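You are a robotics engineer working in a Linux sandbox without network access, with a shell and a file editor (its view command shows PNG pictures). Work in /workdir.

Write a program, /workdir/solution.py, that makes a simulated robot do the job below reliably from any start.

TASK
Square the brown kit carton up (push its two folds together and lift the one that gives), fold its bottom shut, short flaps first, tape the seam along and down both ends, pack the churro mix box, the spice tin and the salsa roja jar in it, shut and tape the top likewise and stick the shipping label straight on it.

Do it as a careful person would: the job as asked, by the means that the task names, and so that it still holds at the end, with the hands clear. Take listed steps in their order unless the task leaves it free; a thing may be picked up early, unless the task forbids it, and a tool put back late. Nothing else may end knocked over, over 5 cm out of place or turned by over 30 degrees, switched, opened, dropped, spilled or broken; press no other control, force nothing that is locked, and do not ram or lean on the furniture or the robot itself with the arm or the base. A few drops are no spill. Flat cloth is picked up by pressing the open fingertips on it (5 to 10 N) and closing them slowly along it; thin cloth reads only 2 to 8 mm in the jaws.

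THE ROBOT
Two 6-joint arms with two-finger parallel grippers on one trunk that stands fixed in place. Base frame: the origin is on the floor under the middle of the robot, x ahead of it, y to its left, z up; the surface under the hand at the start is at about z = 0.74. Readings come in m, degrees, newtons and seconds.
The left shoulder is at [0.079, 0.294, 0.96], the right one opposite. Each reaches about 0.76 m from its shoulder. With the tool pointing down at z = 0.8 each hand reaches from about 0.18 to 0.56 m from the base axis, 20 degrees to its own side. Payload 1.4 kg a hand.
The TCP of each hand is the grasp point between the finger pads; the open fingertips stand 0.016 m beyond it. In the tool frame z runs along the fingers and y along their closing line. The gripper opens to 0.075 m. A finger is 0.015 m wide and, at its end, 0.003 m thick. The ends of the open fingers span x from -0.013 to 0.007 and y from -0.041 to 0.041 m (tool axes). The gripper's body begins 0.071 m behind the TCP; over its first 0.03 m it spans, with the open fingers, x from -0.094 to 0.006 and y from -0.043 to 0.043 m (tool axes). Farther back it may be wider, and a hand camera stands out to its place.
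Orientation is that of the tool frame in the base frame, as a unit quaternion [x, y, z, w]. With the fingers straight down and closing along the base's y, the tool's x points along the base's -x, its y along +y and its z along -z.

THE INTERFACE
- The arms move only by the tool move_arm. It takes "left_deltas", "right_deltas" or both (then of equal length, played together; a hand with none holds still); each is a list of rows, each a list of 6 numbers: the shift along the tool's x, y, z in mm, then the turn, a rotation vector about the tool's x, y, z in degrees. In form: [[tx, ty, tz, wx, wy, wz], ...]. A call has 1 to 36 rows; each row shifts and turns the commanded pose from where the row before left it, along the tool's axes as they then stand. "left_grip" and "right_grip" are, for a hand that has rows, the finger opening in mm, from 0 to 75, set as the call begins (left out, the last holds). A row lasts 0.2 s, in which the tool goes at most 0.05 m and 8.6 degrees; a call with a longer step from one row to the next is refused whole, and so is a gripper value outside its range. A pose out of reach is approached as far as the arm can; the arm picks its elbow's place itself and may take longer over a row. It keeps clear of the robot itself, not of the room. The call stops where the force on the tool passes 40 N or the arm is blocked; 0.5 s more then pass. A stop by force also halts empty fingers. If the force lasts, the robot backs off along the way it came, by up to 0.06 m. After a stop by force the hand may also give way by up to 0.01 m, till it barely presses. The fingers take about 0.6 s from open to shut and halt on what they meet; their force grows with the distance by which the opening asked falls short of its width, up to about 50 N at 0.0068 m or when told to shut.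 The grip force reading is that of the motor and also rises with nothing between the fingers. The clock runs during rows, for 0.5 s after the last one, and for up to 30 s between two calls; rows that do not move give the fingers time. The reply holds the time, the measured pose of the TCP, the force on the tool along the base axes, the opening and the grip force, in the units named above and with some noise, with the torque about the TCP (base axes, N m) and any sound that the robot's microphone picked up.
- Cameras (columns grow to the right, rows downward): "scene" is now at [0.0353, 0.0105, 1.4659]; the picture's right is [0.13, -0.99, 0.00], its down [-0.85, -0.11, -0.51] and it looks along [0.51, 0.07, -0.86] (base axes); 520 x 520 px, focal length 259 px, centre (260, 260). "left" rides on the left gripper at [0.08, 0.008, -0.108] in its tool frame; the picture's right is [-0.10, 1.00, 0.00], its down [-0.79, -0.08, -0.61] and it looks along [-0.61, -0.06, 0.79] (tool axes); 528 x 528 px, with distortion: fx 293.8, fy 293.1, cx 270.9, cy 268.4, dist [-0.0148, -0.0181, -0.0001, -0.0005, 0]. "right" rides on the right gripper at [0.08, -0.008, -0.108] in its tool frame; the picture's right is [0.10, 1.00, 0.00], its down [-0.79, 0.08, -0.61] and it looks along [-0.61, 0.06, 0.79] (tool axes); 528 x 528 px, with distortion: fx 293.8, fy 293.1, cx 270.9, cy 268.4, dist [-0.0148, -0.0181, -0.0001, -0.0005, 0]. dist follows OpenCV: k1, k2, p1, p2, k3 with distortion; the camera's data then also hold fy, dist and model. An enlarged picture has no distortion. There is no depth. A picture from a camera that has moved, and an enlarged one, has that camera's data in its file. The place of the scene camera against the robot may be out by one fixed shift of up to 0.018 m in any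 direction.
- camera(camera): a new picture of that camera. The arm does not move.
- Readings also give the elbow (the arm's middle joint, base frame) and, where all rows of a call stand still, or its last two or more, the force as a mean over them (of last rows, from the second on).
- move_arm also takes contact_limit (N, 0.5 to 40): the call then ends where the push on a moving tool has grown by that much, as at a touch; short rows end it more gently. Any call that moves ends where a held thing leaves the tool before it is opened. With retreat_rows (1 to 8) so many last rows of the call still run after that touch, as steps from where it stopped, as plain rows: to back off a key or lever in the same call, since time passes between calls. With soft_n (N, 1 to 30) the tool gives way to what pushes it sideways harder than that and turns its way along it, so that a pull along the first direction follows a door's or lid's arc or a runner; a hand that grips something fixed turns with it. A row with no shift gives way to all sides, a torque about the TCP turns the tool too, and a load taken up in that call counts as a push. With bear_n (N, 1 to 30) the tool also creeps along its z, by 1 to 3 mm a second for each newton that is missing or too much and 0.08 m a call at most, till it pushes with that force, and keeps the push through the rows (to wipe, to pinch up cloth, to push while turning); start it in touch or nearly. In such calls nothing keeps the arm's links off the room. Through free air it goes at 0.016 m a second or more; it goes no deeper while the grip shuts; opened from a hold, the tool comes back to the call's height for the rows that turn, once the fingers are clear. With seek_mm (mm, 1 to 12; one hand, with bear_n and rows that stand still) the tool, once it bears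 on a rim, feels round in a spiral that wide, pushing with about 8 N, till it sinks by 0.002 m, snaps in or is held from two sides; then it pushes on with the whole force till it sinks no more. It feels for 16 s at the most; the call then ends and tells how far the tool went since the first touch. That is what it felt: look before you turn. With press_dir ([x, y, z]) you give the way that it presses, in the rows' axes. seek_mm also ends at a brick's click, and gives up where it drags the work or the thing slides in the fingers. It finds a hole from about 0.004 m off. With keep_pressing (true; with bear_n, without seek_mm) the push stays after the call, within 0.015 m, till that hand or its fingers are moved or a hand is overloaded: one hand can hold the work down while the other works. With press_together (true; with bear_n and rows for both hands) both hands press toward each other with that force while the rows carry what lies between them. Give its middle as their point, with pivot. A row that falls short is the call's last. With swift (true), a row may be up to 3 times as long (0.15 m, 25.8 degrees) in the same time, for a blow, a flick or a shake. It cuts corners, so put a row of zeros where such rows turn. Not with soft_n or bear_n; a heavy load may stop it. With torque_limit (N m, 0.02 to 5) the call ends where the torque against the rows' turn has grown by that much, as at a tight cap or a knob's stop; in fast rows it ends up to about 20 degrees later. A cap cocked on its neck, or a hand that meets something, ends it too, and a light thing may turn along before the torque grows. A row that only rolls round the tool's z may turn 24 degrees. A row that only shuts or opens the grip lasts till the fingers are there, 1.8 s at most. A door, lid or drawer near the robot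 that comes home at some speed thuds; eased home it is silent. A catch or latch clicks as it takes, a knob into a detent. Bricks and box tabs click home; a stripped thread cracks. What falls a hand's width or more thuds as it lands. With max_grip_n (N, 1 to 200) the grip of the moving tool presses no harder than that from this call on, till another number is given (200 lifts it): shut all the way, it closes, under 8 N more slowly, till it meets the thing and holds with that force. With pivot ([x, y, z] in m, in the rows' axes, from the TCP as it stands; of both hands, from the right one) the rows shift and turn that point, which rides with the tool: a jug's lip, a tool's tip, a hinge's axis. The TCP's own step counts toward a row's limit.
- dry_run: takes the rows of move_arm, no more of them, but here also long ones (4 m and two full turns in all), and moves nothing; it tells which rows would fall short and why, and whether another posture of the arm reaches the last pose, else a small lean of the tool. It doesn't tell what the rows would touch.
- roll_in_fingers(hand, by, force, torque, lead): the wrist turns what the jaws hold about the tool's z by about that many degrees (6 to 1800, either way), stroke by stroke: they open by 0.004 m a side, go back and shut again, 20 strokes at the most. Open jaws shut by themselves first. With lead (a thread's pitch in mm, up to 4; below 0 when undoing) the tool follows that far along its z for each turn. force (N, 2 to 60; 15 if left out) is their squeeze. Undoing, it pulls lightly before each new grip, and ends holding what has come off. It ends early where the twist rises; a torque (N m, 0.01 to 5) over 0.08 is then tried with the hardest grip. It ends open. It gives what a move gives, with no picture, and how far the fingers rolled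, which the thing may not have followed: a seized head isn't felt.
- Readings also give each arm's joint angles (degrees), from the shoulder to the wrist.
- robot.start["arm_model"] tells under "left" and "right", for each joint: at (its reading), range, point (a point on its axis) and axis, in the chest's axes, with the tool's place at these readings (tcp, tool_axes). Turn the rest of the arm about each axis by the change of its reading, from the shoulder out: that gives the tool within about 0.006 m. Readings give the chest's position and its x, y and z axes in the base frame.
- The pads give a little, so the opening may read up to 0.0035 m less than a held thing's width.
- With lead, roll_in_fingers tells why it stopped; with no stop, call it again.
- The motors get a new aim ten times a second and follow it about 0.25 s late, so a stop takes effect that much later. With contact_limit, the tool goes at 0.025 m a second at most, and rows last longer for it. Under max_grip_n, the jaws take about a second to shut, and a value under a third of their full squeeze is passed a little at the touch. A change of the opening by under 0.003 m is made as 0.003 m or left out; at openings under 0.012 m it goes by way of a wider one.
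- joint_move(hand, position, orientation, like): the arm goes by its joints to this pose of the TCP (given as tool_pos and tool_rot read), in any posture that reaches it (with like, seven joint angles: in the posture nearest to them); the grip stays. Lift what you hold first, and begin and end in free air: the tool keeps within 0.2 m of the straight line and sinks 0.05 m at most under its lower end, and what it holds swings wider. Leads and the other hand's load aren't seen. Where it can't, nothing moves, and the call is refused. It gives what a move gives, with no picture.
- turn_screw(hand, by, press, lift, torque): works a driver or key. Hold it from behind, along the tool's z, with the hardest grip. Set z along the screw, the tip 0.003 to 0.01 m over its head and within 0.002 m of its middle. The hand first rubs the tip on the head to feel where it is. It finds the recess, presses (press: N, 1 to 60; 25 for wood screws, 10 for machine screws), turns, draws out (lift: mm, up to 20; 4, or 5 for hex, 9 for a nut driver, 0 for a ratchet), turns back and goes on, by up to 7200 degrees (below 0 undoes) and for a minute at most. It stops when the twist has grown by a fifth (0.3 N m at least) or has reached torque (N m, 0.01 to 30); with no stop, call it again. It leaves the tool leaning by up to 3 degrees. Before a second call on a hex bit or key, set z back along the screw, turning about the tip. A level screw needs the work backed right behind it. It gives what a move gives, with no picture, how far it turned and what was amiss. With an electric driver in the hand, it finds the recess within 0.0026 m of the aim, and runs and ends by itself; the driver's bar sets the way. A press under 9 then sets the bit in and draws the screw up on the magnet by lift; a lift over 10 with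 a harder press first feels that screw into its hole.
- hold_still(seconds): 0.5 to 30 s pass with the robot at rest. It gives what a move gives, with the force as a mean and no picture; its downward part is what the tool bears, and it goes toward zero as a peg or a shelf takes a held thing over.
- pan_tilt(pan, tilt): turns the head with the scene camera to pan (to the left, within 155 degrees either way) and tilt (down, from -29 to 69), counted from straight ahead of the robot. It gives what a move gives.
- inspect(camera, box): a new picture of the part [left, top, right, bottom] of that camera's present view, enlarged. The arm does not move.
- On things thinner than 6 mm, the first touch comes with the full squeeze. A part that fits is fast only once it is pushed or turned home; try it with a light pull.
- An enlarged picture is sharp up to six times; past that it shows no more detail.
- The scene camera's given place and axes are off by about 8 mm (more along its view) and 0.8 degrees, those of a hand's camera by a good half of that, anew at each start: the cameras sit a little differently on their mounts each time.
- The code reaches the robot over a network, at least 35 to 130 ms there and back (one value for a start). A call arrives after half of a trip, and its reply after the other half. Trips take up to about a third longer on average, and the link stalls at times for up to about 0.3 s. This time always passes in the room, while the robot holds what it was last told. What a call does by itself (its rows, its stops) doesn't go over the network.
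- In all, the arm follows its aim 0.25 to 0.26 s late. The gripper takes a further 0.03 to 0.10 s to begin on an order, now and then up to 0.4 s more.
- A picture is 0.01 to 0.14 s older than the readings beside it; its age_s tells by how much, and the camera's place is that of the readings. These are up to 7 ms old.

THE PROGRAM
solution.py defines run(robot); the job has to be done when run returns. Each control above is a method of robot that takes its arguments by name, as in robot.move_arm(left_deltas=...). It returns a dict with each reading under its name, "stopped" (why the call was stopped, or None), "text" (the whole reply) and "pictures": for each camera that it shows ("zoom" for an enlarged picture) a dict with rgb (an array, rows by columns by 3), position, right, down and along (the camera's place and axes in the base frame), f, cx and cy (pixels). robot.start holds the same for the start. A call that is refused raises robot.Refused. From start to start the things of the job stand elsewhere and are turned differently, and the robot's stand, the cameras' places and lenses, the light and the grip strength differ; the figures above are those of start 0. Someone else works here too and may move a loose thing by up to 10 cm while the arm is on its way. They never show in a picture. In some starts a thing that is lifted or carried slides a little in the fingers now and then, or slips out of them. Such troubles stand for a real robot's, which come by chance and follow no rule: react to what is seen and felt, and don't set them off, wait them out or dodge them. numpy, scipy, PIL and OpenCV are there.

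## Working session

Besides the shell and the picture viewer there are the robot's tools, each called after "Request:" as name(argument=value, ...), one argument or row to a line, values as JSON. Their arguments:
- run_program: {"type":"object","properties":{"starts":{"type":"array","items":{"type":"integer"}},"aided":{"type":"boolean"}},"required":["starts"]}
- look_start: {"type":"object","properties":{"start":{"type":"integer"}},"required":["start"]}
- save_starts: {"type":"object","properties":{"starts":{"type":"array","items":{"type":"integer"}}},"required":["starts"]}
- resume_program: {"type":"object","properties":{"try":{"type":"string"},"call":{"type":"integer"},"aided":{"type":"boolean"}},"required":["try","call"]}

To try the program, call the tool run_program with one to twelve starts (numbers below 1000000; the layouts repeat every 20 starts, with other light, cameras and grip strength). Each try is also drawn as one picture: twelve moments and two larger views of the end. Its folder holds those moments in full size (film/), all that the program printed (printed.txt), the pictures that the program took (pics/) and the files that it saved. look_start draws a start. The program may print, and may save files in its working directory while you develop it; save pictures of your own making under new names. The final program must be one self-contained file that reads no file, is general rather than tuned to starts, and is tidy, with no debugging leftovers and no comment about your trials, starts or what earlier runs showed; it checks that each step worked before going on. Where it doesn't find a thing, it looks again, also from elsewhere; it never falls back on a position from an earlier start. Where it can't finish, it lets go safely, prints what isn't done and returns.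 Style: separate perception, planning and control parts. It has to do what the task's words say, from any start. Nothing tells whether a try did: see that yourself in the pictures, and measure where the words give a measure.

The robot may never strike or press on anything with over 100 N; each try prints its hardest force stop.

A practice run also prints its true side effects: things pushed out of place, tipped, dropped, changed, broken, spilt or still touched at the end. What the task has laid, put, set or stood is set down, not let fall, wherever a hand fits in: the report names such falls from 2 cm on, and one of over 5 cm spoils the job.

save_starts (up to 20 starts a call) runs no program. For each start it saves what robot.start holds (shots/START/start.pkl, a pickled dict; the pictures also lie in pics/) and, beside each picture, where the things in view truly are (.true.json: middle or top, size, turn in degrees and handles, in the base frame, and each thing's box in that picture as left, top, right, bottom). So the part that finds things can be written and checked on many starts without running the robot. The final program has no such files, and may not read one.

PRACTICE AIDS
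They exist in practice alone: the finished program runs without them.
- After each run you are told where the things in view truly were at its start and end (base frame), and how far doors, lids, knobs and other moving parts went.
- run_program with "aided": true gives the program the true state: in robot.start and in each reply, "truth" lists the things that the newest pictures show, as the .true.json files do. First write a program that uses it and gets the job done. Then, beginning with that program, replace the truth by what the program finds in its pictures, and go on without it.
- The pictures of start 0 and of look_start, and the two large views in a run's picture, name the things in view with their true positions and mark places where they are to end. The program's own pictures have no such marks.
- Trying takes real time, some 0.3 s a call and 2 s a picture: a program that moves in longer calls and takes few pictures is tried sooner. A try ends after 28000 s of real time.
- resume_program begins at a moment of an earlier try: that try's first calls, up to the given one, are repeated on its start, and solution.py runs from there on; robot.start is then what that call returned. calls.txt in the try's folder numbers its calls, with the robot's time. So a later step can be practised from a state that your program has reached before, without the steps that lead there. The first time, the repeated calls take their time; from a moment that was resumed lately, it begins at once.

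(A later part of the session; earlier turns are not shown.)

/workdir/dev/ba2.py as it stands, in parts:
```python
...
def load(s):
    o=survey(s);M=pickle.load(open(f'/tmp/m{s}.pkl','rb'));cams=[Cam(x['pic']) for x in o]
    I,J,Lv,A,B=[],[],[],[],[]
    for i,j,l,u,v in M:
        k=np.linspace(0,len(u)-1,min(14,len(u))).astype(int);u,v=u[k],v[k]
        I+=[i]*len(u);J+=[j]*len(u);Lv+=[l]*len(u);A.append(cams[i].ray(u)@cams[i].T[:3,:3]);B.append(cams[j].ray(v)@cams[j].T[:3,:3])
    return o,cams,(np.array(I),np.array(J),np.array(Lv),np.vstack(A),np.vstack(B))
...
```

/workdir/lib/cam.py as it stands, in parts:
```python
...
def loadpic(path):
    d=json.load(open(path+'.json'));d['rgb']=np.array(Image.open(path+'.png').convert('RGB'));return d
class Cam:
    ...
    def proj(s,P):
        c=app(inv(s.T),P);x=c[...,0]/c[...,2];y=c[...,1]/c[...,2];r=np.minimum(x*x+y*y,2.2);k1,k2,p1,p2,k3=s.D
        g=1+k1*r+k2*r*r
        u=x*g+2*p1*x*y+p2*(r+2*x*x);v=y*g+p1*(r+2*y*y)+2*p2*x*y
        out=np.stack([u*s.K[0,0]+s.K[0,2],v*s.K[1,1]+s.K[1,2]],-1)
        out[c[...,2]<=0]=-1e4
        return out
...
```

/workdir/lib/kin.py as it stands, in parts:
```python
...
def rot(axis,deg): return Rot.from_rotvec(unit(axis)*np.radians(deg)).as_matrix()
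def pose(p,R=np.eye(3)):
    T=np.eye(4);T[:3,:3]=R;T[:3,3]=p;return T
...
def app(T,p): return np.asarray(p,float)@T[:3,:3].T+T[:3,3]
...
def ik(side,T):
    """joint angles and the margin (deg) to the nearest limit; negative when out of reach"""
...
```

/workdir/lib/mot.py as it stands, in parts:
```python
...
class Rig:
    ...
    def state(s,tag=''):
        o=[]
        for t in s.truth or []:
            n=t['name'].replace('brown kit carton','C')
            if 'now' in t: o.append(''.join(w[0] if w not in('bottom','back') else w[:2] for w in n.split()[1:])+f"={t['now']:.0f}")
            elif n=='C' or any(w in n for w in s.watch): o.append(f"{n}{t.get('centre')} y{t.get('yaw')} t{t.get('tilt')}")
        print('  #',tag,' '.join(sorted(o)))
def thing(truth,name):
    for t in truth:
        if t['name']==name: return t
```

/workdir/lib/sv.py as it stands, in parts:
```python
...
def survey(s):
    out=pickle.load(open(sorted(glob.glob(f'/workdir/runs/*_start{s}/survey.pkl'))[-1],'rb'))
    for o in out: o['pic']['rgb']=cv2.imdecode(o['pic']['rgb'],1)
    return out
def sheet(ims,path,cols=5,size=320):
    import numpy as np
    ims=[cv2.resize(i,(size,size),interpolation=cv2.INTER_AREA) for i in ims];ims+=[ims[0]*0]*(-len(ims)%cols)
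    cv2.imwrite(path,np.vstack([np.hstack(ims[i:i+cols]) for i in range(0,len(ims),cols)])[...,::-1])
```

```bash
cd /workdir; cat dev/s1.py lib/sv.py dev/ba3.py; cat > /tmp/a.py <<'E'
import sys;sys.path.insert(0,'lib')
from kin import *
import pickle
np.set_printoptions(precision=2,suppress=True,linewidth=200)
for s in (0,4):
    fh=open(f'runs/020_start{s}/state.pkl','rb')
    while True:
        try:d=pickle.load(fh)
        except EOFError:break
        h='right'
        qc,_=ik(h,d['cmd'][h]);qr,_=ik(h,d['T'][h])
        print(d['clock'],qc.round(0),qr-qc,(qr-d['q'][h]).round(1),((d['T'][h][:3,3]-d['cmd'][h][:3,3])*1e3).round(0),d['F'][h])
E
python /tmp/a.py | awk 'NR>11&&NR<22 || NR>31'; head -12 runs/020_start4/calls.txt | cut -c1-200
```

```text
from mot import *
from cam import *
def down(p,yaw,fw=0):
    d=rot(Z,yaw)@X;return pose(p,rot(np.cross(d,Z),fw)@frame(-Z,x=-d))
def views(s):
    m=np.array([1,s,1])
    return [down(m*[.30,.28,1.0],-20*s,0),down(m*[.28,.08,1.0],0,0),down(m*[.45,.28,.96],-70*s,0),down(m*[.42,.05,.98],35*s,16),
      down(m*[.33,.45,.97],-45*s,0),pose(m*[.40,.10,.90],frame([0,-s,-1],x=-X)),pose(m*[.52,.2,.98],frame([1,0,-.3],x=s*Y)),down(m*[.30,.28,1.0],-20*s,0)]
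def run(robot):
    g=Rig(robot);out=[]
    def keep(tag,p,h=None):
        d=dict(p);d['rgb']=cv2.imencode('.png',p['rgb'])[1];out.append(dict(tag=tag,pic=d,h=h,q=dict(g.q),T=dict(g.T),F=dict(g.F),truth=g.truth))
    park=lambda h: g.jump(h,down([.2,.55*SG[h],1.0],0))
    for h in SG: park(h)
    p=g.pic('scene');keep('scene',p);c=Cam(p)
    for x,y in [(.42,.25),(.42,-.1),(.42,-.45)]:
        P=np.array([[x+i*.26,y+j*.21,.76] for i in (-1,1) for j in (-1,1)]);uv=c.proj(P);lo=np.clip(uv.min(0),0,480);hi=np.clip(uv.max(0),40,520)
        keep('zoom',g.pic('scene',[int(v) for v in (*lo,*hi)]))
    for h in SG:
        for T in views(SG[h]):
            try: g.jump(h,T)
            except robot.Refused as e: print(e);continue
            keep('hand',g.pic(h),h)
        g.grip(**{h:0},rows=4);keep('shut',g.pic(h),h);park(h)
    pickle.dump(out,open('survey.pkl','wb'))
import pickle,cv2,glob
def survey(s):
    out=pickle.load(open(sorted(glob.glob(f'/workdir/runs/*_start{s}/survey.pkl'))[-1],'rb'))
    for o in out: o['pic']['rgb']=cv2.imdecode(o['pic']['rgb'],1)
    return out
def sheet(ims,path,cols=5,size=320):
    import numpy as np
    ims=[cv2.resize(i,(size,size),interpolation=cv2.INTER_AREA) for i in ims];ims+=[ims[0]*0]*(-len(ims)%cols)
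    cv2.imwrite(path,np.vstack([np.hstack(ims[i:i+cols]) for i in range(0,len(ims),cols)])[...,::-1])
import sys;sys.path.insert(0,'/workdir/dev')
from ba2 import *
import ba2
def resid(Ts,D,zf):
    I,J,Lv,A,B=D;z=np.where(Lv==0,.744,zf)
    def hit(K,R):
        d=np.einsum('nij,nj->ni',Ts[K,:3,:3],R);o=Ts[K,:3,3];t=(z-o[:,2])/d[:,2];return (o+d*t[:,None])[:,:2],d[:,:2]/d[:,2:],t
    p,sp,tp=hit(I,A);q,sq,tq=hit(J,B);e=p-q;w=sp-sq;n=np.linalg.norm(w,axis=1)+1e-9;w=w/n[:,None]
    sig=np.maximum(tp*np.where(I<4,.3,1),tq*np.where(J<4,.3,1))/294
    return np.r_[(e[:,0]*w[:,1]-e[:,1]*w[:,0])/sig,(e*w).sum(1)/np.hypot(sig,n*np.where(Lv==0,.012,.001))]
def model(o,cams,x):
    Ts=[]
    for k,c in enumerate(cams):
        h=o[k]['h']
        if h is None: T=pose(c.T[:3,3]+x[:3]*.001,Rot.from_rotvec(np.radians(x[3:6])).as_matrix()@c.T[:3,:3])
        else:
            v=x[7:19] if h=='left' else x[19:31];T0=o[k]['T'][h];q=ik(h,T0)[0];M=inv(T0)@c.T
            T=fk(h,q+v[:6])@pose(M[:3,3]+v[6:9]*.001,Rot.from_rotvec(np.radians(v[9:])).as_matrix()@M[:3,:3])
        Ts.append(T)
    return np.array(Ts)
SIG=np.r_[[12]*3,[1]*3,30,([1.5]*6+[4]*3+[2]*3)*2]
if __name__=='__main__':
  for s in map(int,sys.argv[1:]):
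    o,cams,D=load(s)
    f=lambda x: np.r_[resid(model(o,cams,x),D,x[6]*.001),x/SIG*2]
    x=np.zeros(31)
    for sc in (5,1): x=least_squares(f,x,loss='cauchy',f_scale=sc,max_nfev=20,x_scale=SIG).x
    e=np.abs(resid(model(o,cams,x),D,x[6]*.001));N=len(D[0]);e=np.hypot(e[:N],e[N:])
    print('start',s,'res',np.percentile(e,[50,80,95]),'scene',x[:6],'floor',x[6].round());print('  L',x[7:19]);print('  R',x[19:])
    print('  per view',np.array([np.median(e[(D[0]==k)|(D[1]==k)]) if ((D[0]==k)|(D[1]==k)).any() else -1 for k in range(len(o))]))
    for k in (4,9,10,13,18,19):
        h=o[k]['h'];T0=o[k]['T'][h];q=ik(h,T0)[0];T=fk(h,q+(x[7:13] if h=='left' else x[19:25]));print('   tcp',h,(T[:3,3]-T0[:3,3])*1e3,rvec(T[:3,:3]@T0[:3,:3].T),end='')
    print();pickle.dump((x,model(o,cams,x)),open(f'/tmp/T{s}.pkl','wb'))
18.8 [-54.   8.  91.  81.  90. -54.] [ 0.05  0.05  0.15 -0.5   0.36  0.05] [ 0.  0. -0.  0. -0.  0.] [ 0. -2. -1.] [ 1.3 -1.3  0.4]
20.2 [  7.   3.  97.  80.  90. -13.] [-0.03  0.11  0.   -0.33 -0.24 -0.18] [-0.  -0.   0.   0.1  0.1 -0.1] [ 1.  1. -1.] [ 4.  -0.1  1.6]
21.4 [40. 16. 82. 82. 90. 40.] [-0.06 -0.34  0.4  -0.31  0.06  0.05] [-0.1 -0.   0.  -0.  -0.  -0. ] [ 0. -1.  0.] [-1.6 -3.2 -1.6]
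22.9 [  9.  31.  69.  80.  90. -61.] [-0.06 -0.26  0.02 -0.01  0.    0.14] [-0.1  0.   0.  -0.   0.   0.1] [-0. -0.  2.] [4.8 2.  1.9]
24.5 [ 35.  39.  52.  84. 105.  69.] [ 0.06 -0.15 -0.03  0.08 -0.2   0.06] [-0.   0.1 -0.2  0.1 -0.1  0. ] [-1.  1.  1.] [-7.  -4.6 -3.3]
26.1 [-22.  11.  94.  74.  90. -67.] [-0.05  0.18 -0.15 -0.03  0.16 -0.08] [-0.1 -0.  -0.   0.1 -0.  -0. ] [ 1. -1. -0.] [ 3.4 -0.4  1.3]
27.5 [12. 29. 99. 41. 46. 17.] [ 0.13 -0.4   0.23 -0.41  0.1   0.11] [-0.1 -0.   0.1 -0.1 -0.  -0. ] [0. 1. 1.] [-5.3  0.4  0.2]
28.9 [ 26.  12. 133. -37. 114. -82.] [-0.16  0.35 -0.17  0.07 -0.24 -0.01] [ 0.   0.  -0.1  0.1 -0.   0. ] [ 1. -0. -2.] [0.5 1.1 1.4]
30.5 [  7.   3.  97.  80.  90. -13.] [ 0.04  0.21  0.31 -0.07  0.02  0.  ] [ 0.   0.1 -0.1  0.   0.   0. ] [-1.  0. -2.] [ 0.3  1.  -1.1]
32.3 [  7.   3.  97.  80.  90. -13.] [ 0.09  0.17  0.28 -0.11  0.13 -0.06] [ 0.1  0.   0.  -0.   0.  -0.1] [-1. -0. -2.] [ 0.  -1.  -1.6]
14.9 [-54.   8.  91.  81.  90. -54.] [ 0.13  0.14 -0.15 -0.16  0.55  0.25] [ 0.1  0.   0.1 -0.1  0.   0.1] [ 0. -1.  0.] [ 0.  -1.4 -0.5]
16.9 [-54.   8.  91.  81.  90. -54.] [ 0.13  0.14 -0.15 -0.16  0.55  0.25] [ 0.1  0.   0.1 -0.1  0.   0.1] [ 0. -1.  0.] [ 0.8 -1.   0.3]
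18.5 [-54.   8.  91.  81.  90. -54.] [ 0.16  0.15 -0.   -0.15  0.57  0.16] [ 0.   0.   0.  -0.1  0.1  0. ] [-0. -1. -0.] [ 0.3 -1.3 -0.1]
19.9 [  7.   3.  97.  80.  90. -13.] [ 0.03  0.33 -0.32 -0.23 -0.13 -0.  ] [ 0.  -0.1  0.1 -0.  -0.  -0. ] [ 2.  1. -0.] [-0.5 -1.3 -0.8]
21.1 [40. 16. 82. 82. 90. 40.] [-0.07 -0.39  0.39 -0.56 -0.13 -0.18] [0.  0.  0.  0.  0.1 0. ] [1. 0. 0.] [-3.1 -3.  -1.9]
22.6 [  9.  31.  69.  80.  90. -61.] [ 0.   -0.43  0.33 -0.26 -0.05 -0.05] [ 0.  -0.  -0.   0.   0.   0.1] [-0.  0.  1.] [2.5 0.5 0.6]
24.2 [ 35.  39.  52.  84. 105.  69.] [ 0.11 -0.08 -0.16  0.13 -0.04 -0.23] [ 0.   0.  -0.1  0.1  0.1 -0. ] [-1.  1.  1.] [-1.7 -1.8 -0.6]
25.9 [-22.  11.  94.  74.  90. -67.] [-0.01  0.22 -0.12 -0.09  0.   -0.03] [ 0. -0.  0. -0.  0.  0.] [ 1. -0. -1.] [-2.3  1.8 -0.6]
27.2 [12. 29. 99. 41. 46. 17.] [ 0.03 -0.41  0.15 -0.48 -0.02  0.21] [ 0.  -0.  -0.  -0.   0.   0.1] [1. 1. 2.] [ 3.4 -0.3  0.5]
28.6 [ 26.  12. 133. -37. 114. -82.] [ 0.    0.27 -0.64  0.65  0.29  0.28] [ 0.1  0.  -0.  -0.   0.1  0. ] [1. 0. 0.] [ 2.1  1.3 -0.4]
30.2 [  7.   3.  97.  80.  90. -13.] [ 0.08  0.29  0.14  0.14  0.03 -0.2 ] [ 0.1 -0.   0.1 -0.1  0.  -0.1] [-1.  0. -1.] [-4.5  0.8 -2.7]
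32.0 [  7.   3.  97.  80.  90. -13.] [ 0.11  0.36  0.1  -0.    0.14 -0.04] [ 0.   0.1 -0.1  0.   0.  -0. ] [-0.  0. -2.] [ 0.8 -0.4 -0.1]
33.5 [-54.   8.  91.  81.  90. -54.] [-0.07 -0.3   0.19 -0.21 -0.05  0.05] [-0. -0.  0. -0. -0.  0.] [-0.  0.  0.] [ 0.2  2.5 -1.1]
1 0.9 s joint_move
2 2.8 s joint_move
3 2.9 s camera
4 2.9 s inspect
5 3.0 s inspect
6 3.1 s inspect
7 4.6 s joint_move
8 4.7 s camera
9 5.8 s joint_move
10 5.9 s camera
11 7.3 s joint_move
12 7.3 s camera
```

```bash
cd /workdir; cat dev/ba.py dev/ba2.py; ls /tmp/*.pkl; python - <<'E'
import sys;sys.path.insert(0,'lib')
from sv import *
o=survey(4)
for k in (1,4,5,13):
    print(k,o[k]['tag'],[(t['name'][-12:],t.get('box')) for t in o[k]['truth'] if 'box' in t])
print({k:v for k,v in o[4]['pic'].items() if k!='rgb'})
E
```

```text
import sys;sys.path.insert(0,'/workdir/lib')
from mot import *;from cam import *;from sv import *
from scipy.optimize import least_squares
from scipy.sparse import lil_matrix
sift=cv2.SIFT_create(3000,contrastThreshold=.012)
def feats(c,hand):
    F=[]
    for z,box,res in [(.75,(.15,.95,-.8,.6),.0012),(0,(-.7,.7,-1.,1.),.003)]:
        im=c.top(z,*box,res);g=cv2.cvtColor(im,cv2.COLOR_RGB2GRAY)
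        m=np.full(c.rgb.shape,255,np.uint8)
        if hand: m[430:]=0
        c2=Cam.__new__(Cam);c2.__dict__=dict(c.__dict__,rgb=m);ok=cv2.erode(c2.top(z,*box,res)[...,0],np.ones((15,15)))
        g=cv2.createCLAHE(2,(8,8)).apply(g)
        k=sift.detect(g,ok)
        for p in k: p.angle=0
        k=list({p.pt:p for p in k}.values())
        if len(k)<3: F.append((np.zeros((0,3)),None,None));continue
        k,d=sift.compute(g,k);P=np.array([[box[1]-p.pt[1]*res,box[3]-p.pt[0]*res,z] for p in k])
        F.append((P,d,c.proj(P)))
    return F
def matches(o):
    cams=[Cam(x['pic']) for x in o];F=[feats(c,x['h']) for c,x in zip(cams,o)];M=[]
    for i in range(len(o)):
        for j in range(i):
            if o[i]['h'] is None and o[j]['h'] is None: continue
            for l,rad in ((0,.08),(1,.25)):
                (P,d,u),(Q,e,v)=F[i][l],F[j][l]
                if len(P)<8 or len(Q)<8: continue
                D=np.sqrt(np.maximum((d*d).sum(1)[:,None]+(e*e).sum(1)-2*d@e.T,0));D[np.hypot(P[:,None,0]-Q[:,0],P[:,None,1]-Q[:,1])>rad]=1e3
                b=np.argpartition(D,1,axis=1)[:,:2];r=np.arange(len(P));k=np.where((D[r,b[:,0]]<.72*D[r,b[:,1]])&(D[r,b[:,0]]<260))[0]
                if len(k)<10: continue
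                H,inl=cv2.findHomography(P[k,:2],Q[b[k,0],:2],cv2.RANSAC,[.0025,.008][l])
                if H is None or inl.sum()<10: continue
                k=k[inl.ravel()>0];k=k[np.linspace(0,len(k)-1,min(40,len(k))).astype(int)]
                M.append((i,j,l,u[k],v[b[k,0]]))
    return cams,M
if __name__=='__main__':
    for s in map(int,sys.argv[1:]):
        o=survey(s);cams,M=matches(o);pickle.dump(M,open(f'/tmp/m{s}.pkl','wb'))
        n=np.zeros((len(o),2),int)
        for i,j,l,u,v in M: n[i,l]+=len(u);n[j,l]+=len(u)
        print(s,n.T)
import sys;sys.path.insert(0,'/workdir/lib')
from mot import *;from cam import *;from sv import *
from scipy.optimize import least_squares
np.set_printoptions(precision=1,suppress=True,linewidth=200)
def dT(v): return pose(v[:3]*.001,Rot.from_rotvec(np.radians(v[3:])).as_matrix())
def load(s):
    o=survey(s);M=pickle.load(open(f'/tmp/m{s}.pkl','rb'));cams=[Cam(x['pic']) for x in o]
    I,J,Lv,A,B=[],[],[],[],[]
    for i,j,l,u,v in M:
        k=np.linspace(0,len(u)-1,min(14,len(u))).astype(int);u,v=u[k],v[k]
        I+=[i]*len(u);J+=[j]*len(u);Lv+=[l]*len(u);A.append(cams[i].ray(u)@cams[i].T[:3,:3]);B.append(cams[j].ray(v)@cams[j].T[:3,:3])
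    return o,cams,(np.array(I),np.array(J),np.array(Lv),np.vstack(A),np.vstack(B))
def resid(Ts,D):
    I,J,Lv,A,B=D;z=np.where(Lv==0,.744,0.)
    def hit(K,R):
        d=np.einsum('nij,nj->ni',Ts[K,:3,:3],R);o=Ts[K,:3,3];t=(z-o[:,2])/d[:,2];return (o+d*t[:,None])[:,:2],d[:,:2]/d[:,2:],t
    p,sp,tp=hit(I,A);q,sq,tq=hit(J,B);e=p-q;w=sp-sq;n=np.linalg.norm(w,axis=1)+1e-9;w=w/n[:,None]
    sig=np.maximum(np.minimum(tp,1.2)*np.minimum(1,np.where(I<4,.4,1)),tq*np.where(J<4,.3,1))/294
    return np.r_[(e[:,0]*w[:,1]-e[:,1]*w[:,0])/sig,(e*w).sum(1)/np.hypot(sig,n*np.where(Lv==0,.008,.001))]
def free(o,cams,D):
    n=len(o);T0=np.array([c.T for c in cams]);idx=[0]*4+list(range(1,n-3))
    def Ts(x):
        x=x.reshape(-1,6);return np.array([pose(T[:3,3]+x[k,:3]*.001,Rot.from_rotvec(np.radians(x[k,3:])).as_matrix()@T[:3,:3]) for T,k in zip(T0,idx)])
    f=lambda x: np.r_[resid(Ts(x),D),(x.reshape(-1,6)/[10,10,10,3,3,3]).ravel()]
    r=least_squares(f,np.zeros(6*(n-3)),loss='soft_l1',max_nfev=25);return Ts(r.x),r.x.reshape(-1,6),np.median(np.abs(resid(Ts(r.x),D)))
if __name__=='__main__':
  for s in map(int,sys.argv[1:]):
    o,cams,D=load(s);Ts,x,e=free(o,cams,D);print('start',s,'res',e,'scene',x[0]);pickle.dump(Ts,open(f'/tmp/T{s}.pkl','wb'))
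    for k in range(4,len(o)):
        d=inv(o[k]['T'][o[k]['h']]);a=d@cams[k].T;b=d@Ts[k]
        print(o[k]['h'][0],o[k]['q'][o[k]['h']].round(),'world',x[k-3],'tool',(b[:3,3]-a[:3,3])*1e3,rvec(b[:3,:3]@a[:3,:3].T))
/tmp/T0.pkl
/tmp/T2.pkl
/tmp/T5.pkl
/tmp/T8.pkl
/tmp/m0.pkl
/tmp/m2.pkl
/tmp/m5.pkl
/tmp/m8.pkl
1 zoom []
4 hand []
5 hand []
13 hand []
{'position': array([0.2296, 0.3144, 1.1061]), 'right': array([ 0.4313,  0.9023, -0.0012]), 'down': array([ 0.7099, -0.3386,  0.6175]), 'along': array([ 0.5568, -0.2671, -0.7866]), 'f': 293.8, 'cx': 270.9, 'cy': 268.4, 'fy': 293.1, 'dist': array([-0.0148, -0.0181, -0.0001, -0.0005,  0.    ]), 'model': 'radial', 'age_s': 0.03}
```

```bash
cd /workdir; ls runs/020_start4/pics | head -8; python - <<'E'
import sys;sys.path.insert(0,'lib')
from sv import *
import json
o=survey(4)
for k in (0,4):
    print(k,o[k]['tag'],[t for t in o[k]['truth']][:4])
for f in ('000_left','000_right'):
    d=json.load(open(f'shots/4/pics/{f}.true.json'));print([(t['name'][-12:],t.get('box')) for t in d['things'] if 'box' in t])
sheet([x['pic']['rgb'] for x in o[:20]],'m.png',5,380)
E
```

```text
000_left.json
000_left.png
000_right.json
000_right.png
000_scene.json
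000_scene.png
003_scene.json
003_scene.png
0 scene [{'name': 'brown kit carton', 'centre': [0.335, -0.075, 0.742], 'size': [0.22, 0.101, 0.004], 'yaw': -74.0, 'tilt': 0, 'foot_top_z': [0.74, 0.743]}, {'name': 'churro mix box', 'centre': [0.459, 0.3, 0.759], 'size': [0.105, 0.052, 0.038], 'yaw': 69.0, 'tilt': 0, 'foot_top_z': [0.74, 0.778]}, {'name': 'brown kit carton inside', 'top': [0.292, -0.087, 0.818], 'size': [0.208, 0.138], 'yaw': -74.0}, {'name': 'spice tin', 'centre': [0.391, 0.173, 0.756], 'size': [0.08, 0.05, 0.032], 'yaw': -23.0, 'tilt': 0, 'foot_top_z': [0.74, 0.772]}]
4 hand [{'name': 'brown kit carton', 'centre': [0.335, -0.075, 0.742], 'size': [0.22, 0.101, 0.004], 'yaw': -74.0, 'tilt': 0, 'foot_top_z': [0.74, 0.743]}, {'name': 'churro mix box', 'centre': [0.459, 0.3, 0.759], 'size': [0.105, 0.052, 0.038], 'yaw': 69.0, 'tilt': 0, 'foot_top_z': [0.74, 0.778]}, {'name': 'brown kit carton inside', 'top': [0.292, -0.087, 0.818], 'size': [0.208, 0.138], 'yaw': -74.0}, {'name': 'spice tin', 'centre': [0.391, 0.173, 0.756], 'size': [0.08, 0.05, 0.032], 'yaw': -23.0, 'tilt': 0, 'foot_top_z': [0.74, 0.772]}]
[('urro mix box', [67, 263, 158, 315]), ('spice tin', [-23, 228, 40, 291]), ('lsa roja jar', [54, 174, 120, 231]), ('ipping label', [30, 354, 81, 396]), ('teal t-shirt', [421, 132, 568, 314]), ('teal t-shirt', [417, 125, 568, 263])]
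[('n kit carton', [181, 137, 331, 224]), ('urro mix box', [444, 270, 533, 331]), ('spice tin', [387, 223, 463, 291]), ('lsa roja jar', [534, 195, 568, 248]), (' bottom flap', [155, 57, 319, 175]), ('on left wall', [184, 142, 331, 249]), (' bottom flap', [91, 52, 310, 171]), ('eft top flap', [214, 223, 333, 292]), ('ont top flap', [211, 248, 333, 291]), (' bottom flap', [-27, 93, 180, 215]), ('on back wall', [4, 171, 213, 283]), ('ack top flap', [60, 251, 228, 314])]
```

View /workdir/m.png

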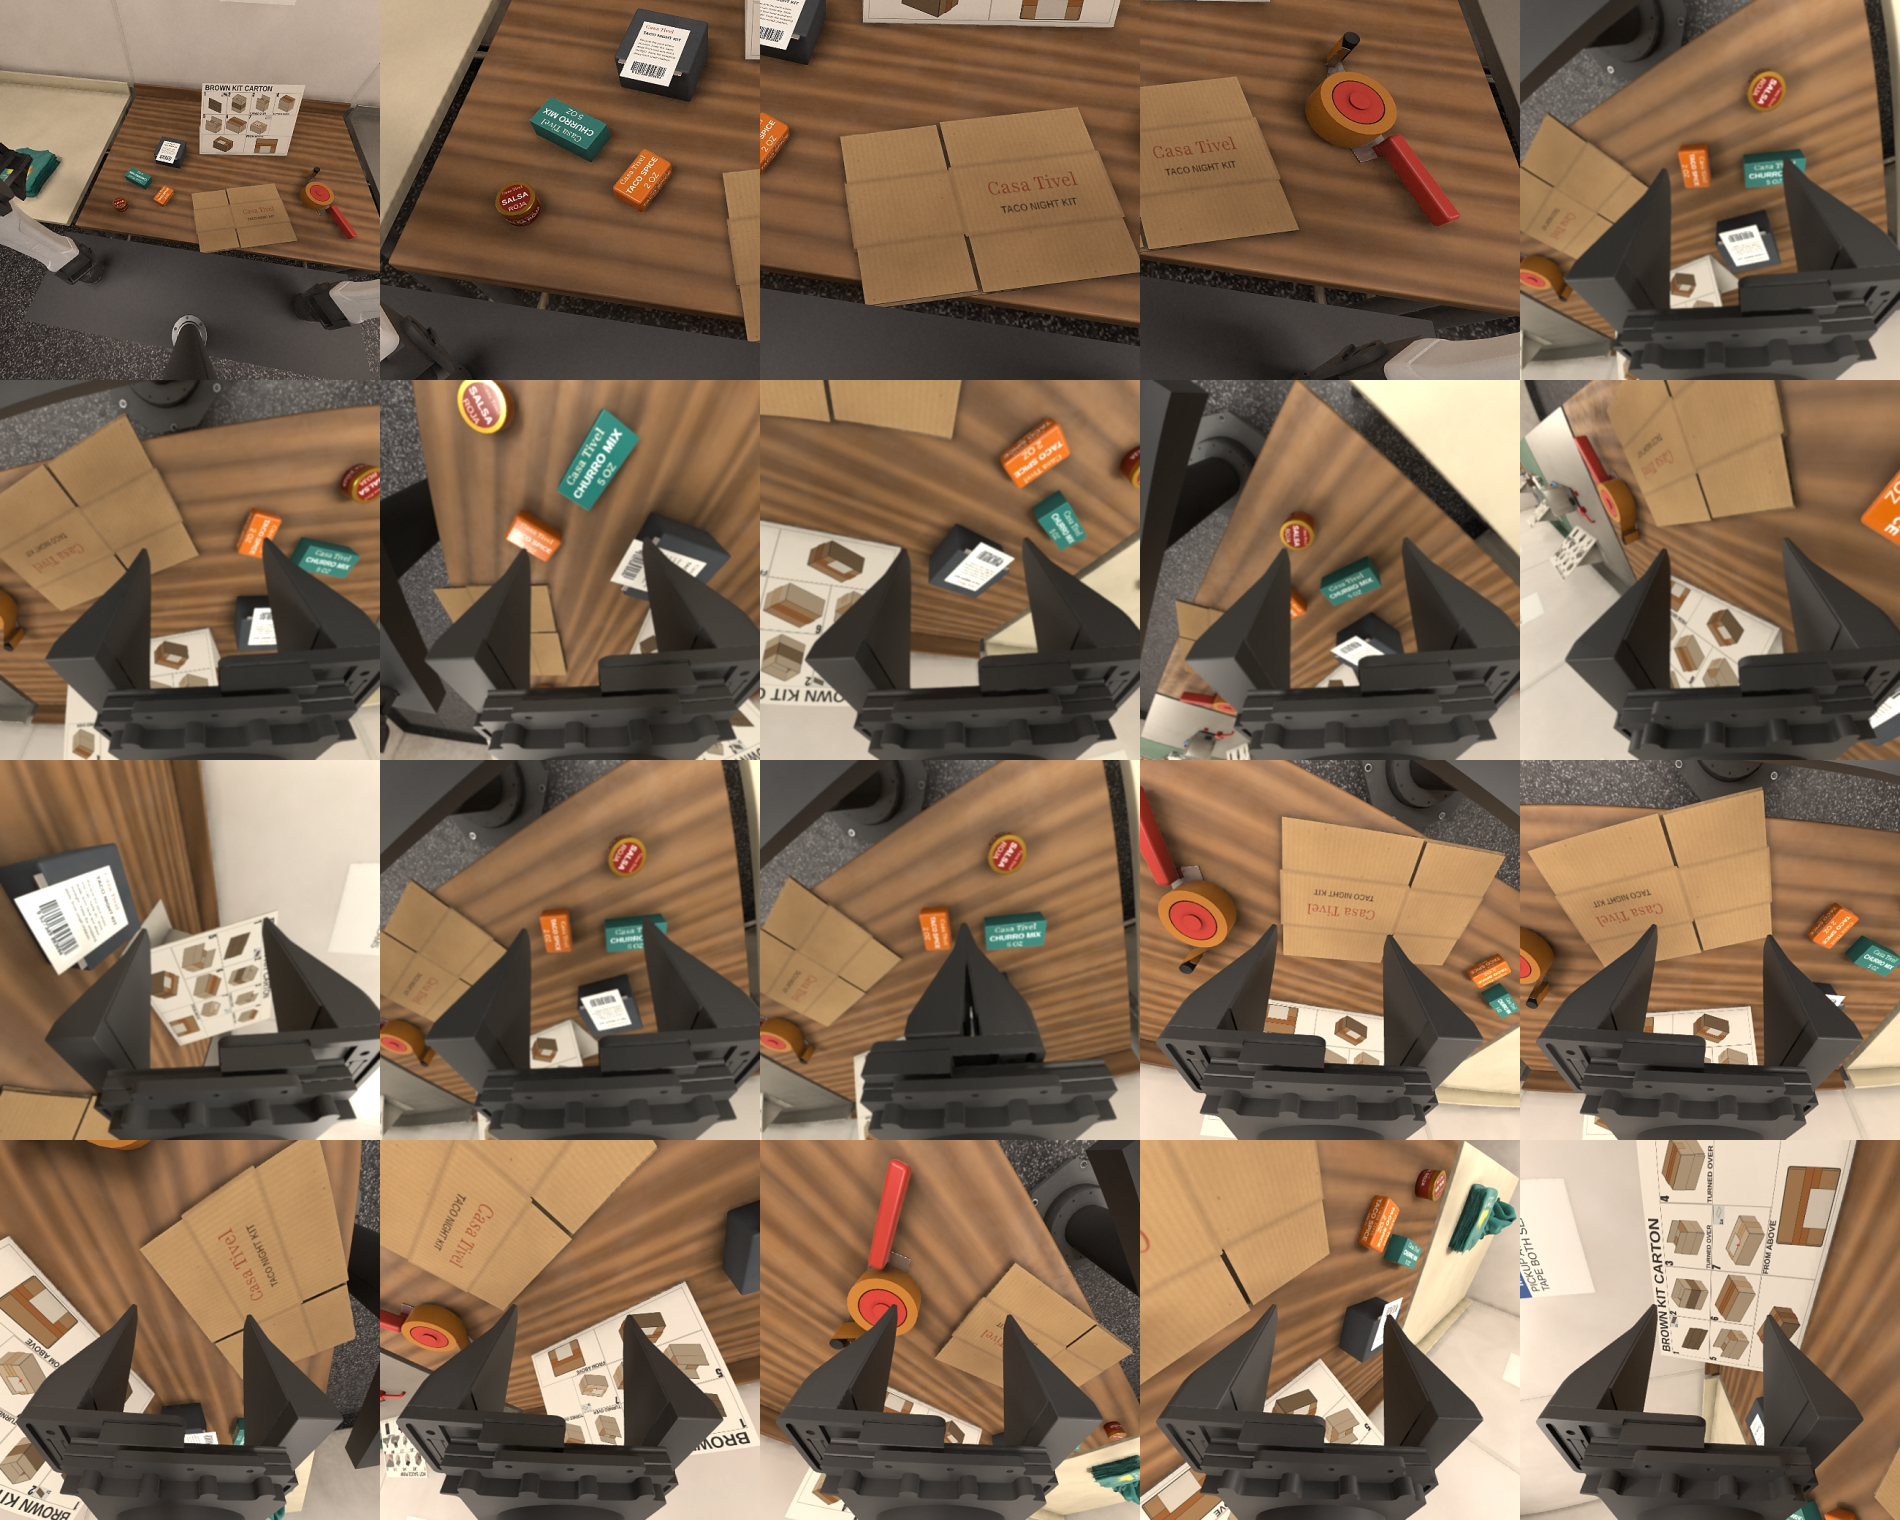

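```bash
cd /workdir; cat > dev/pin.py <<'E'
import sys;sys.path.insert(0,'/workdir/lib')
from cam import *
from scipy.optimize import least_squares
np.set_printoptions(precision=1,suppress=True,linewidth=200)
def pin(s,name='scene',verbose=False):
    p=loadpic(f'/workdir/shots/{s}/pics/000_{name}');c=Cam(p);th=json.load(open(f'/workdir/shots/{s}/pics/000_{name}.true.json'))['things']
    obs=[]
    for t in th:
        if 'box' in t and t['name'] in('churro mix box','spice tin','shipping label','label feeder','salsa roja jar'):
            C=np.array([[i,j,k] for i in(-.5,.5) for j in(-.5,.5) for k in(-.5,.5)])*t['size'];obs.append((t['name'],app(pose(t['centre'],rot(Z,t['yaw'])),C),np.array(t['box'])))
    T0=c.T.copy()
    def f(x):
        c.T=pose(T0[:3,3]+x[:3]*.001,Rot.from_rotvec(np.radians(x[3:])).as_matrix()@T0[:3,:3]);r=[]
        for n,P,b in obs: uv=c.proj(P);r+=list(np.r_[uv.min(0),uv.max(0)]-b)
        return np.r_[r,x/[20,20,20,2,2,2]*.5]
    r=least_squares(f,np.zeros(6),loss='soft_l1');print(s,name,r.x,'\n  ',f(np.zeros(6))[:-6],'\n  ',r.fun[:-6])
for s in (0,4,5):
    pin(s)
pin(4,'left')
E
python dev/pin.py
```

```text
0 scene [ 12.6 -16.8  19.1  -0.5   2.    0.5] 
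   [ 5.7  3.5  5.7  3.8  4.9  3.1  6.5  4.9 -1.9 -7.3 14.1  7.8  4.7  4.8  4.4  4.2  1.   3.9  4.4  6.5] 
   [  1.1  -0.5   0.6  -0.6  -0.6  -0.8   0.3   0.1  -5.9 -12.   10.1   3.   -0.    0.6  -0.1   0.6  -3.5  -0.4   0.1   2.4]
4 scene [-6.1 -1.9 31.8 -0.7  1.1 -0. ] 
   [ 0.3  1.1  0.9  2.7 -0.4  0.8  2.   3.7 -2.5 -0.2  3.   6.3  1.   0.9  1.5  1.6] 
   [ 0.7 -0.5  0.   0.1 -1.1 -1.3  0.2  0.5 -1.1 -2.9  3.4  2.5  0.1  0.2 -0.4  0.5]
5 scene [ 7.6 13.5  3.   0.1  1.   0.4] 
   [ 1.   8.2  0.1  9.1  0.6  6.6  1.5  8.4 -3.1  5.   6.1 13.6  0.7  9.2  1.  10.5] 
   [ 0.  -0.3 -1.   0.4 -0.8 -1.6  0.3  0.2 -4.5 -3.8  4.6  4.7  0.6  0.2  0.5  0.5]
4 left [ 9.7 -7.5 56.6  1.2  3.6 -1.4] 
   [-27.1   2.7 -23.3   9.5 -34.    0.  -26.2   6.1 -34.8  -8.1 -12.7  13.2 -28.7   6.3   0.7   6.7] 
   [-0.4 -0.8 -7.   0.5  2.   0.4 -0.3  1.1 -0.3 -5.   9.6  6.7 -3.8 -1.7 17.9 -0.1]
```

```bash
cd /workdir; python - <<'E'
import sys;sys.path.insert(0,'lib')
from sv import *;from cam import *
ims=[]
for s in range(20):
    if s<12: c=Cam(survey(s)[0]['pic'])
    else: c=Cam(loadpic(f'shots/{s}/pics/000_scene'))
    im=c.top(.74,.1,1.0,-1.0,.55,.004);cv2.putText(im,str(s),(3,18),0,.6,(0,255,255),2);ims.append(im)
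cv2.imwrite('m.png',np.vstack([np.hstack(ims[i:i+4]) for i in range(0,20,4)])[...,::-1])
E
```

```text
(no output)
```

View /workdir/m.png

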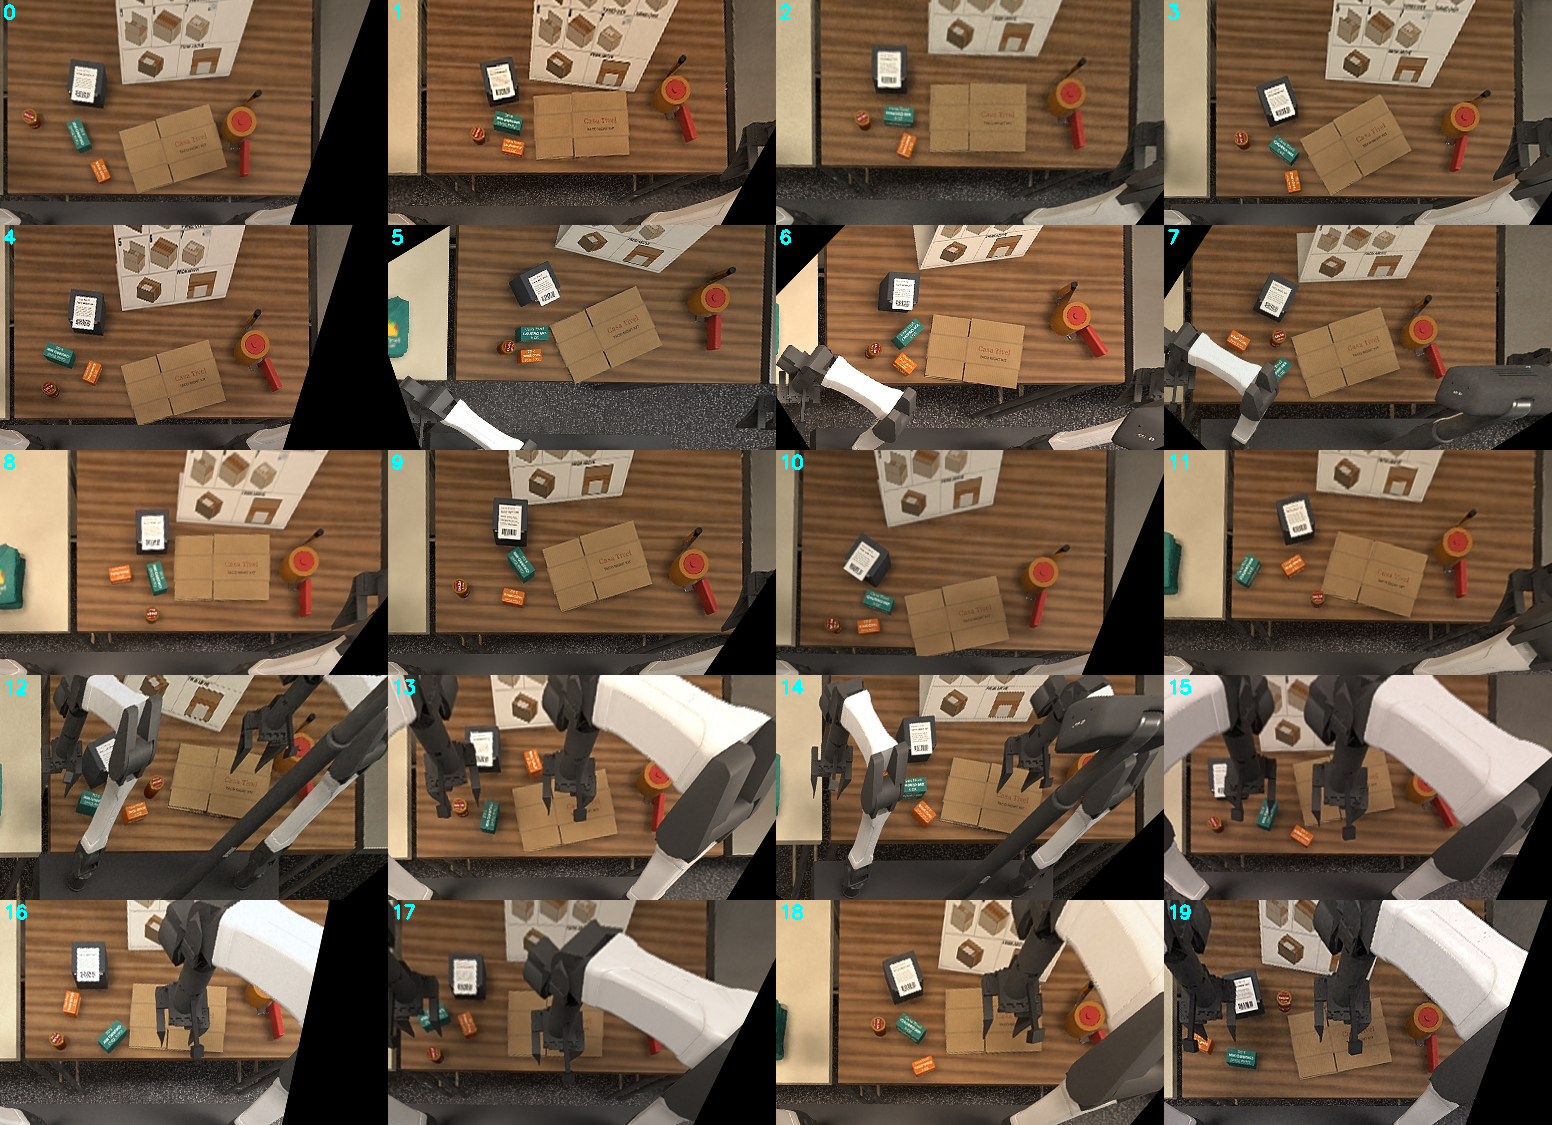

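```bash
cd /workdir; python - <<'E'
import sys;sys.path.insert(0,'lib')
from sv import *;from cam import *
import glob
ims=[]
def ch(rgb):
    f=np.log(cv2.GaussianBlur(rgb.astype(np.float32),(0,0),1.)+4);return f[...,1]-f[...,0],f[...,2]-f[...,1]
src=[survey(s)[k]['pic']['rgb'] for s,k in ((1,5),(6,14),(2,13),(5,2))]+[np.array(Image.open(sorted(glob.glob('runs/019_start17/pics/*.png'))[-1]).convert('RGB'))]
for rgb in src:
    a,b=ch(rgb);ims.append([rgb,cv2.applyColorMap(np.clip((a+.6)/.6*255,0,255).astype(np.uint8),cv2.COLORMAP_TURBO)[...,::-1],cv2.applyColorMap(np.clip((b+.8)/.8*255,0,255).astype(np.uint8),cv2.COLORMAP_TURBO)[...,::-1]])
sheet([i[k] for k in range(3) for i in ims],'m.png',5,330)
E
```

```text
(no output)
```

View /workdir/m.png

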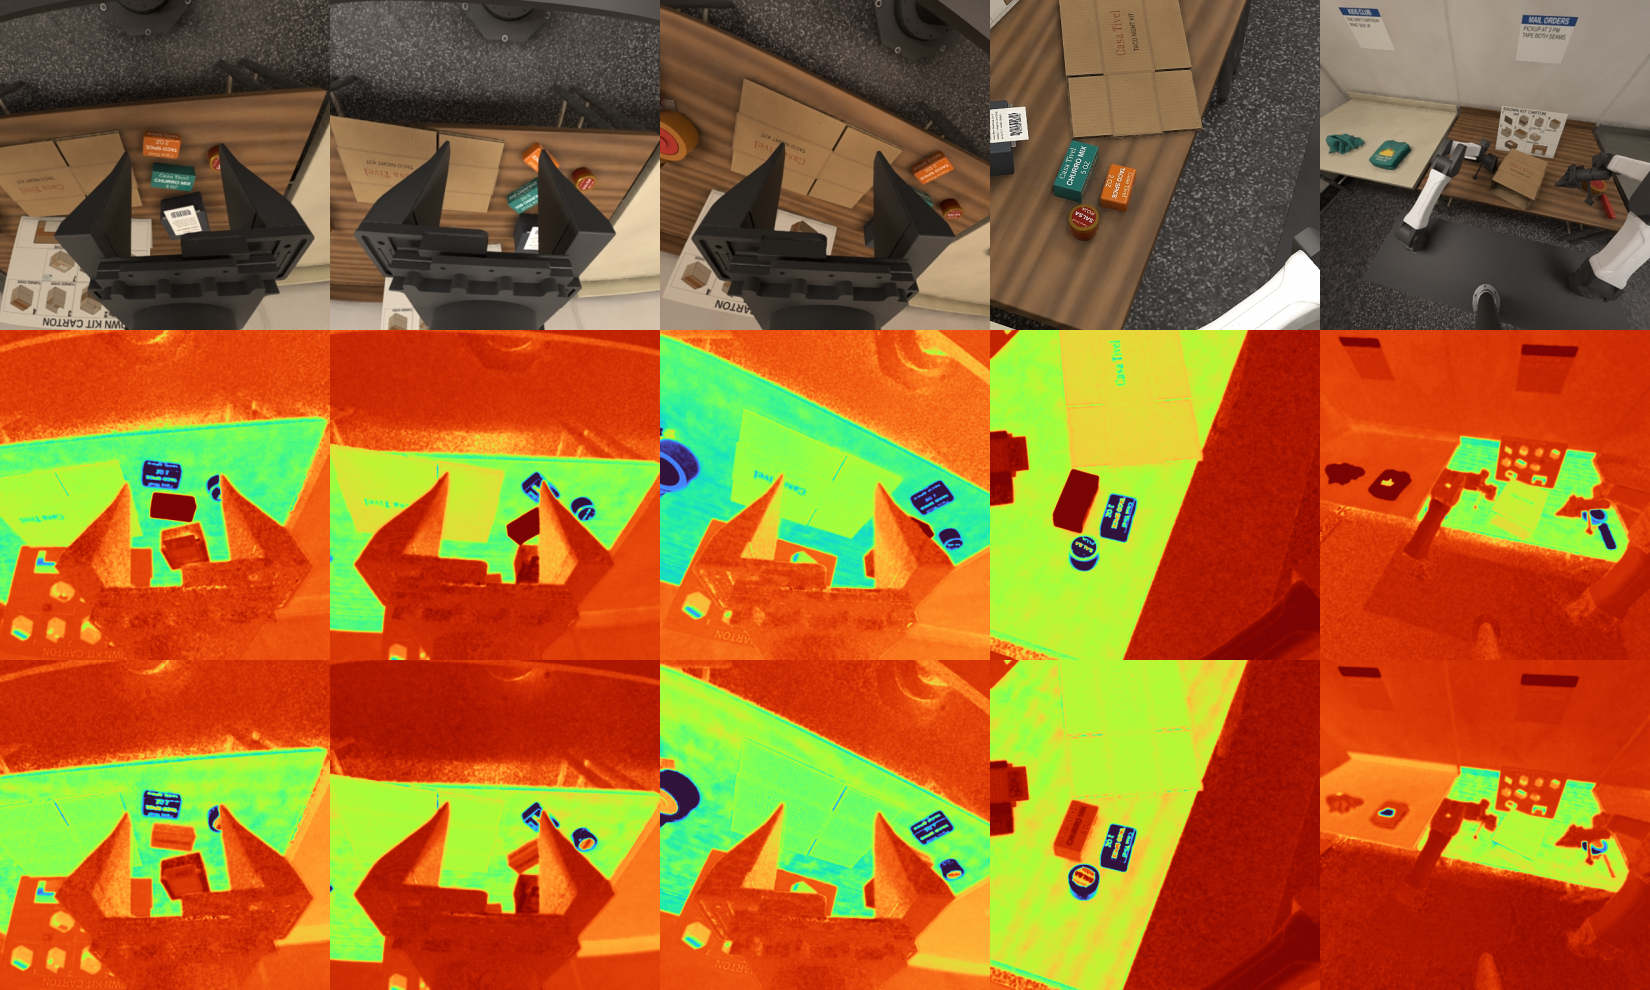

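```bash
cd /workdir; python - <<'E'
import sys;sys.path.insert(0,'lib')
from sv import *;from cam import *;from mot import thing
o=survey(4);c=Cam(o[2]['pic']);t=thing(o[2]['truth'],'brown kit carton');R=rot(Z,t['yaw'])
s=np.arange(-.15,.31,.0003);a=np.arange(.16,-.16,-.0003)
P=np.stack(np.broadcast_arrays(s[None,:],a[:,None],.008),-1)@R.T+t['centre'];uv=c.proj(P).astype(np.float32)
im=cv2.remap(c.rgb,uv[...,0]-.5,uv[...,1]-.5,cv2.INTER_CUBIC)
for v in np.arange(-.14,.31,.02): x=int((v+.15)/.0003);im[::6,x]=(0,255,255);cv2.putText(im,f'{v:.2f}',(x-18,12),0,.45,(255,255,0))
for v in np.arange(-.14,.15,.02): y=int((.16-v)/.0003);im[y,::6]=(0,255,255);cv2.putText(im,f'{v:.2f}',(0,y+4),0,.45,(255,255,0))
cv2.imwrite('m.png',im[...,::-1]);print(c.T[:3,3],R.T@(c.T[:3,3]-t['centre']))
for t2 in o[2]['truth']:
    if 'pivot' in t2: print(t2['name'][17:],(R.T@(np.array(t2['centre'])-t['centre'])).round(4),(R.T@(np.array(t2['pivot'])-t['centre'])).round(4))
E
```

```text
[0.0344 0.0125 1.4654] [-0.167  -0.2648  0.7234]
back bottom flap [ 0.15   -0.0898  0.009 ] [ 0.1497 -0.0512  0.009 ]
```

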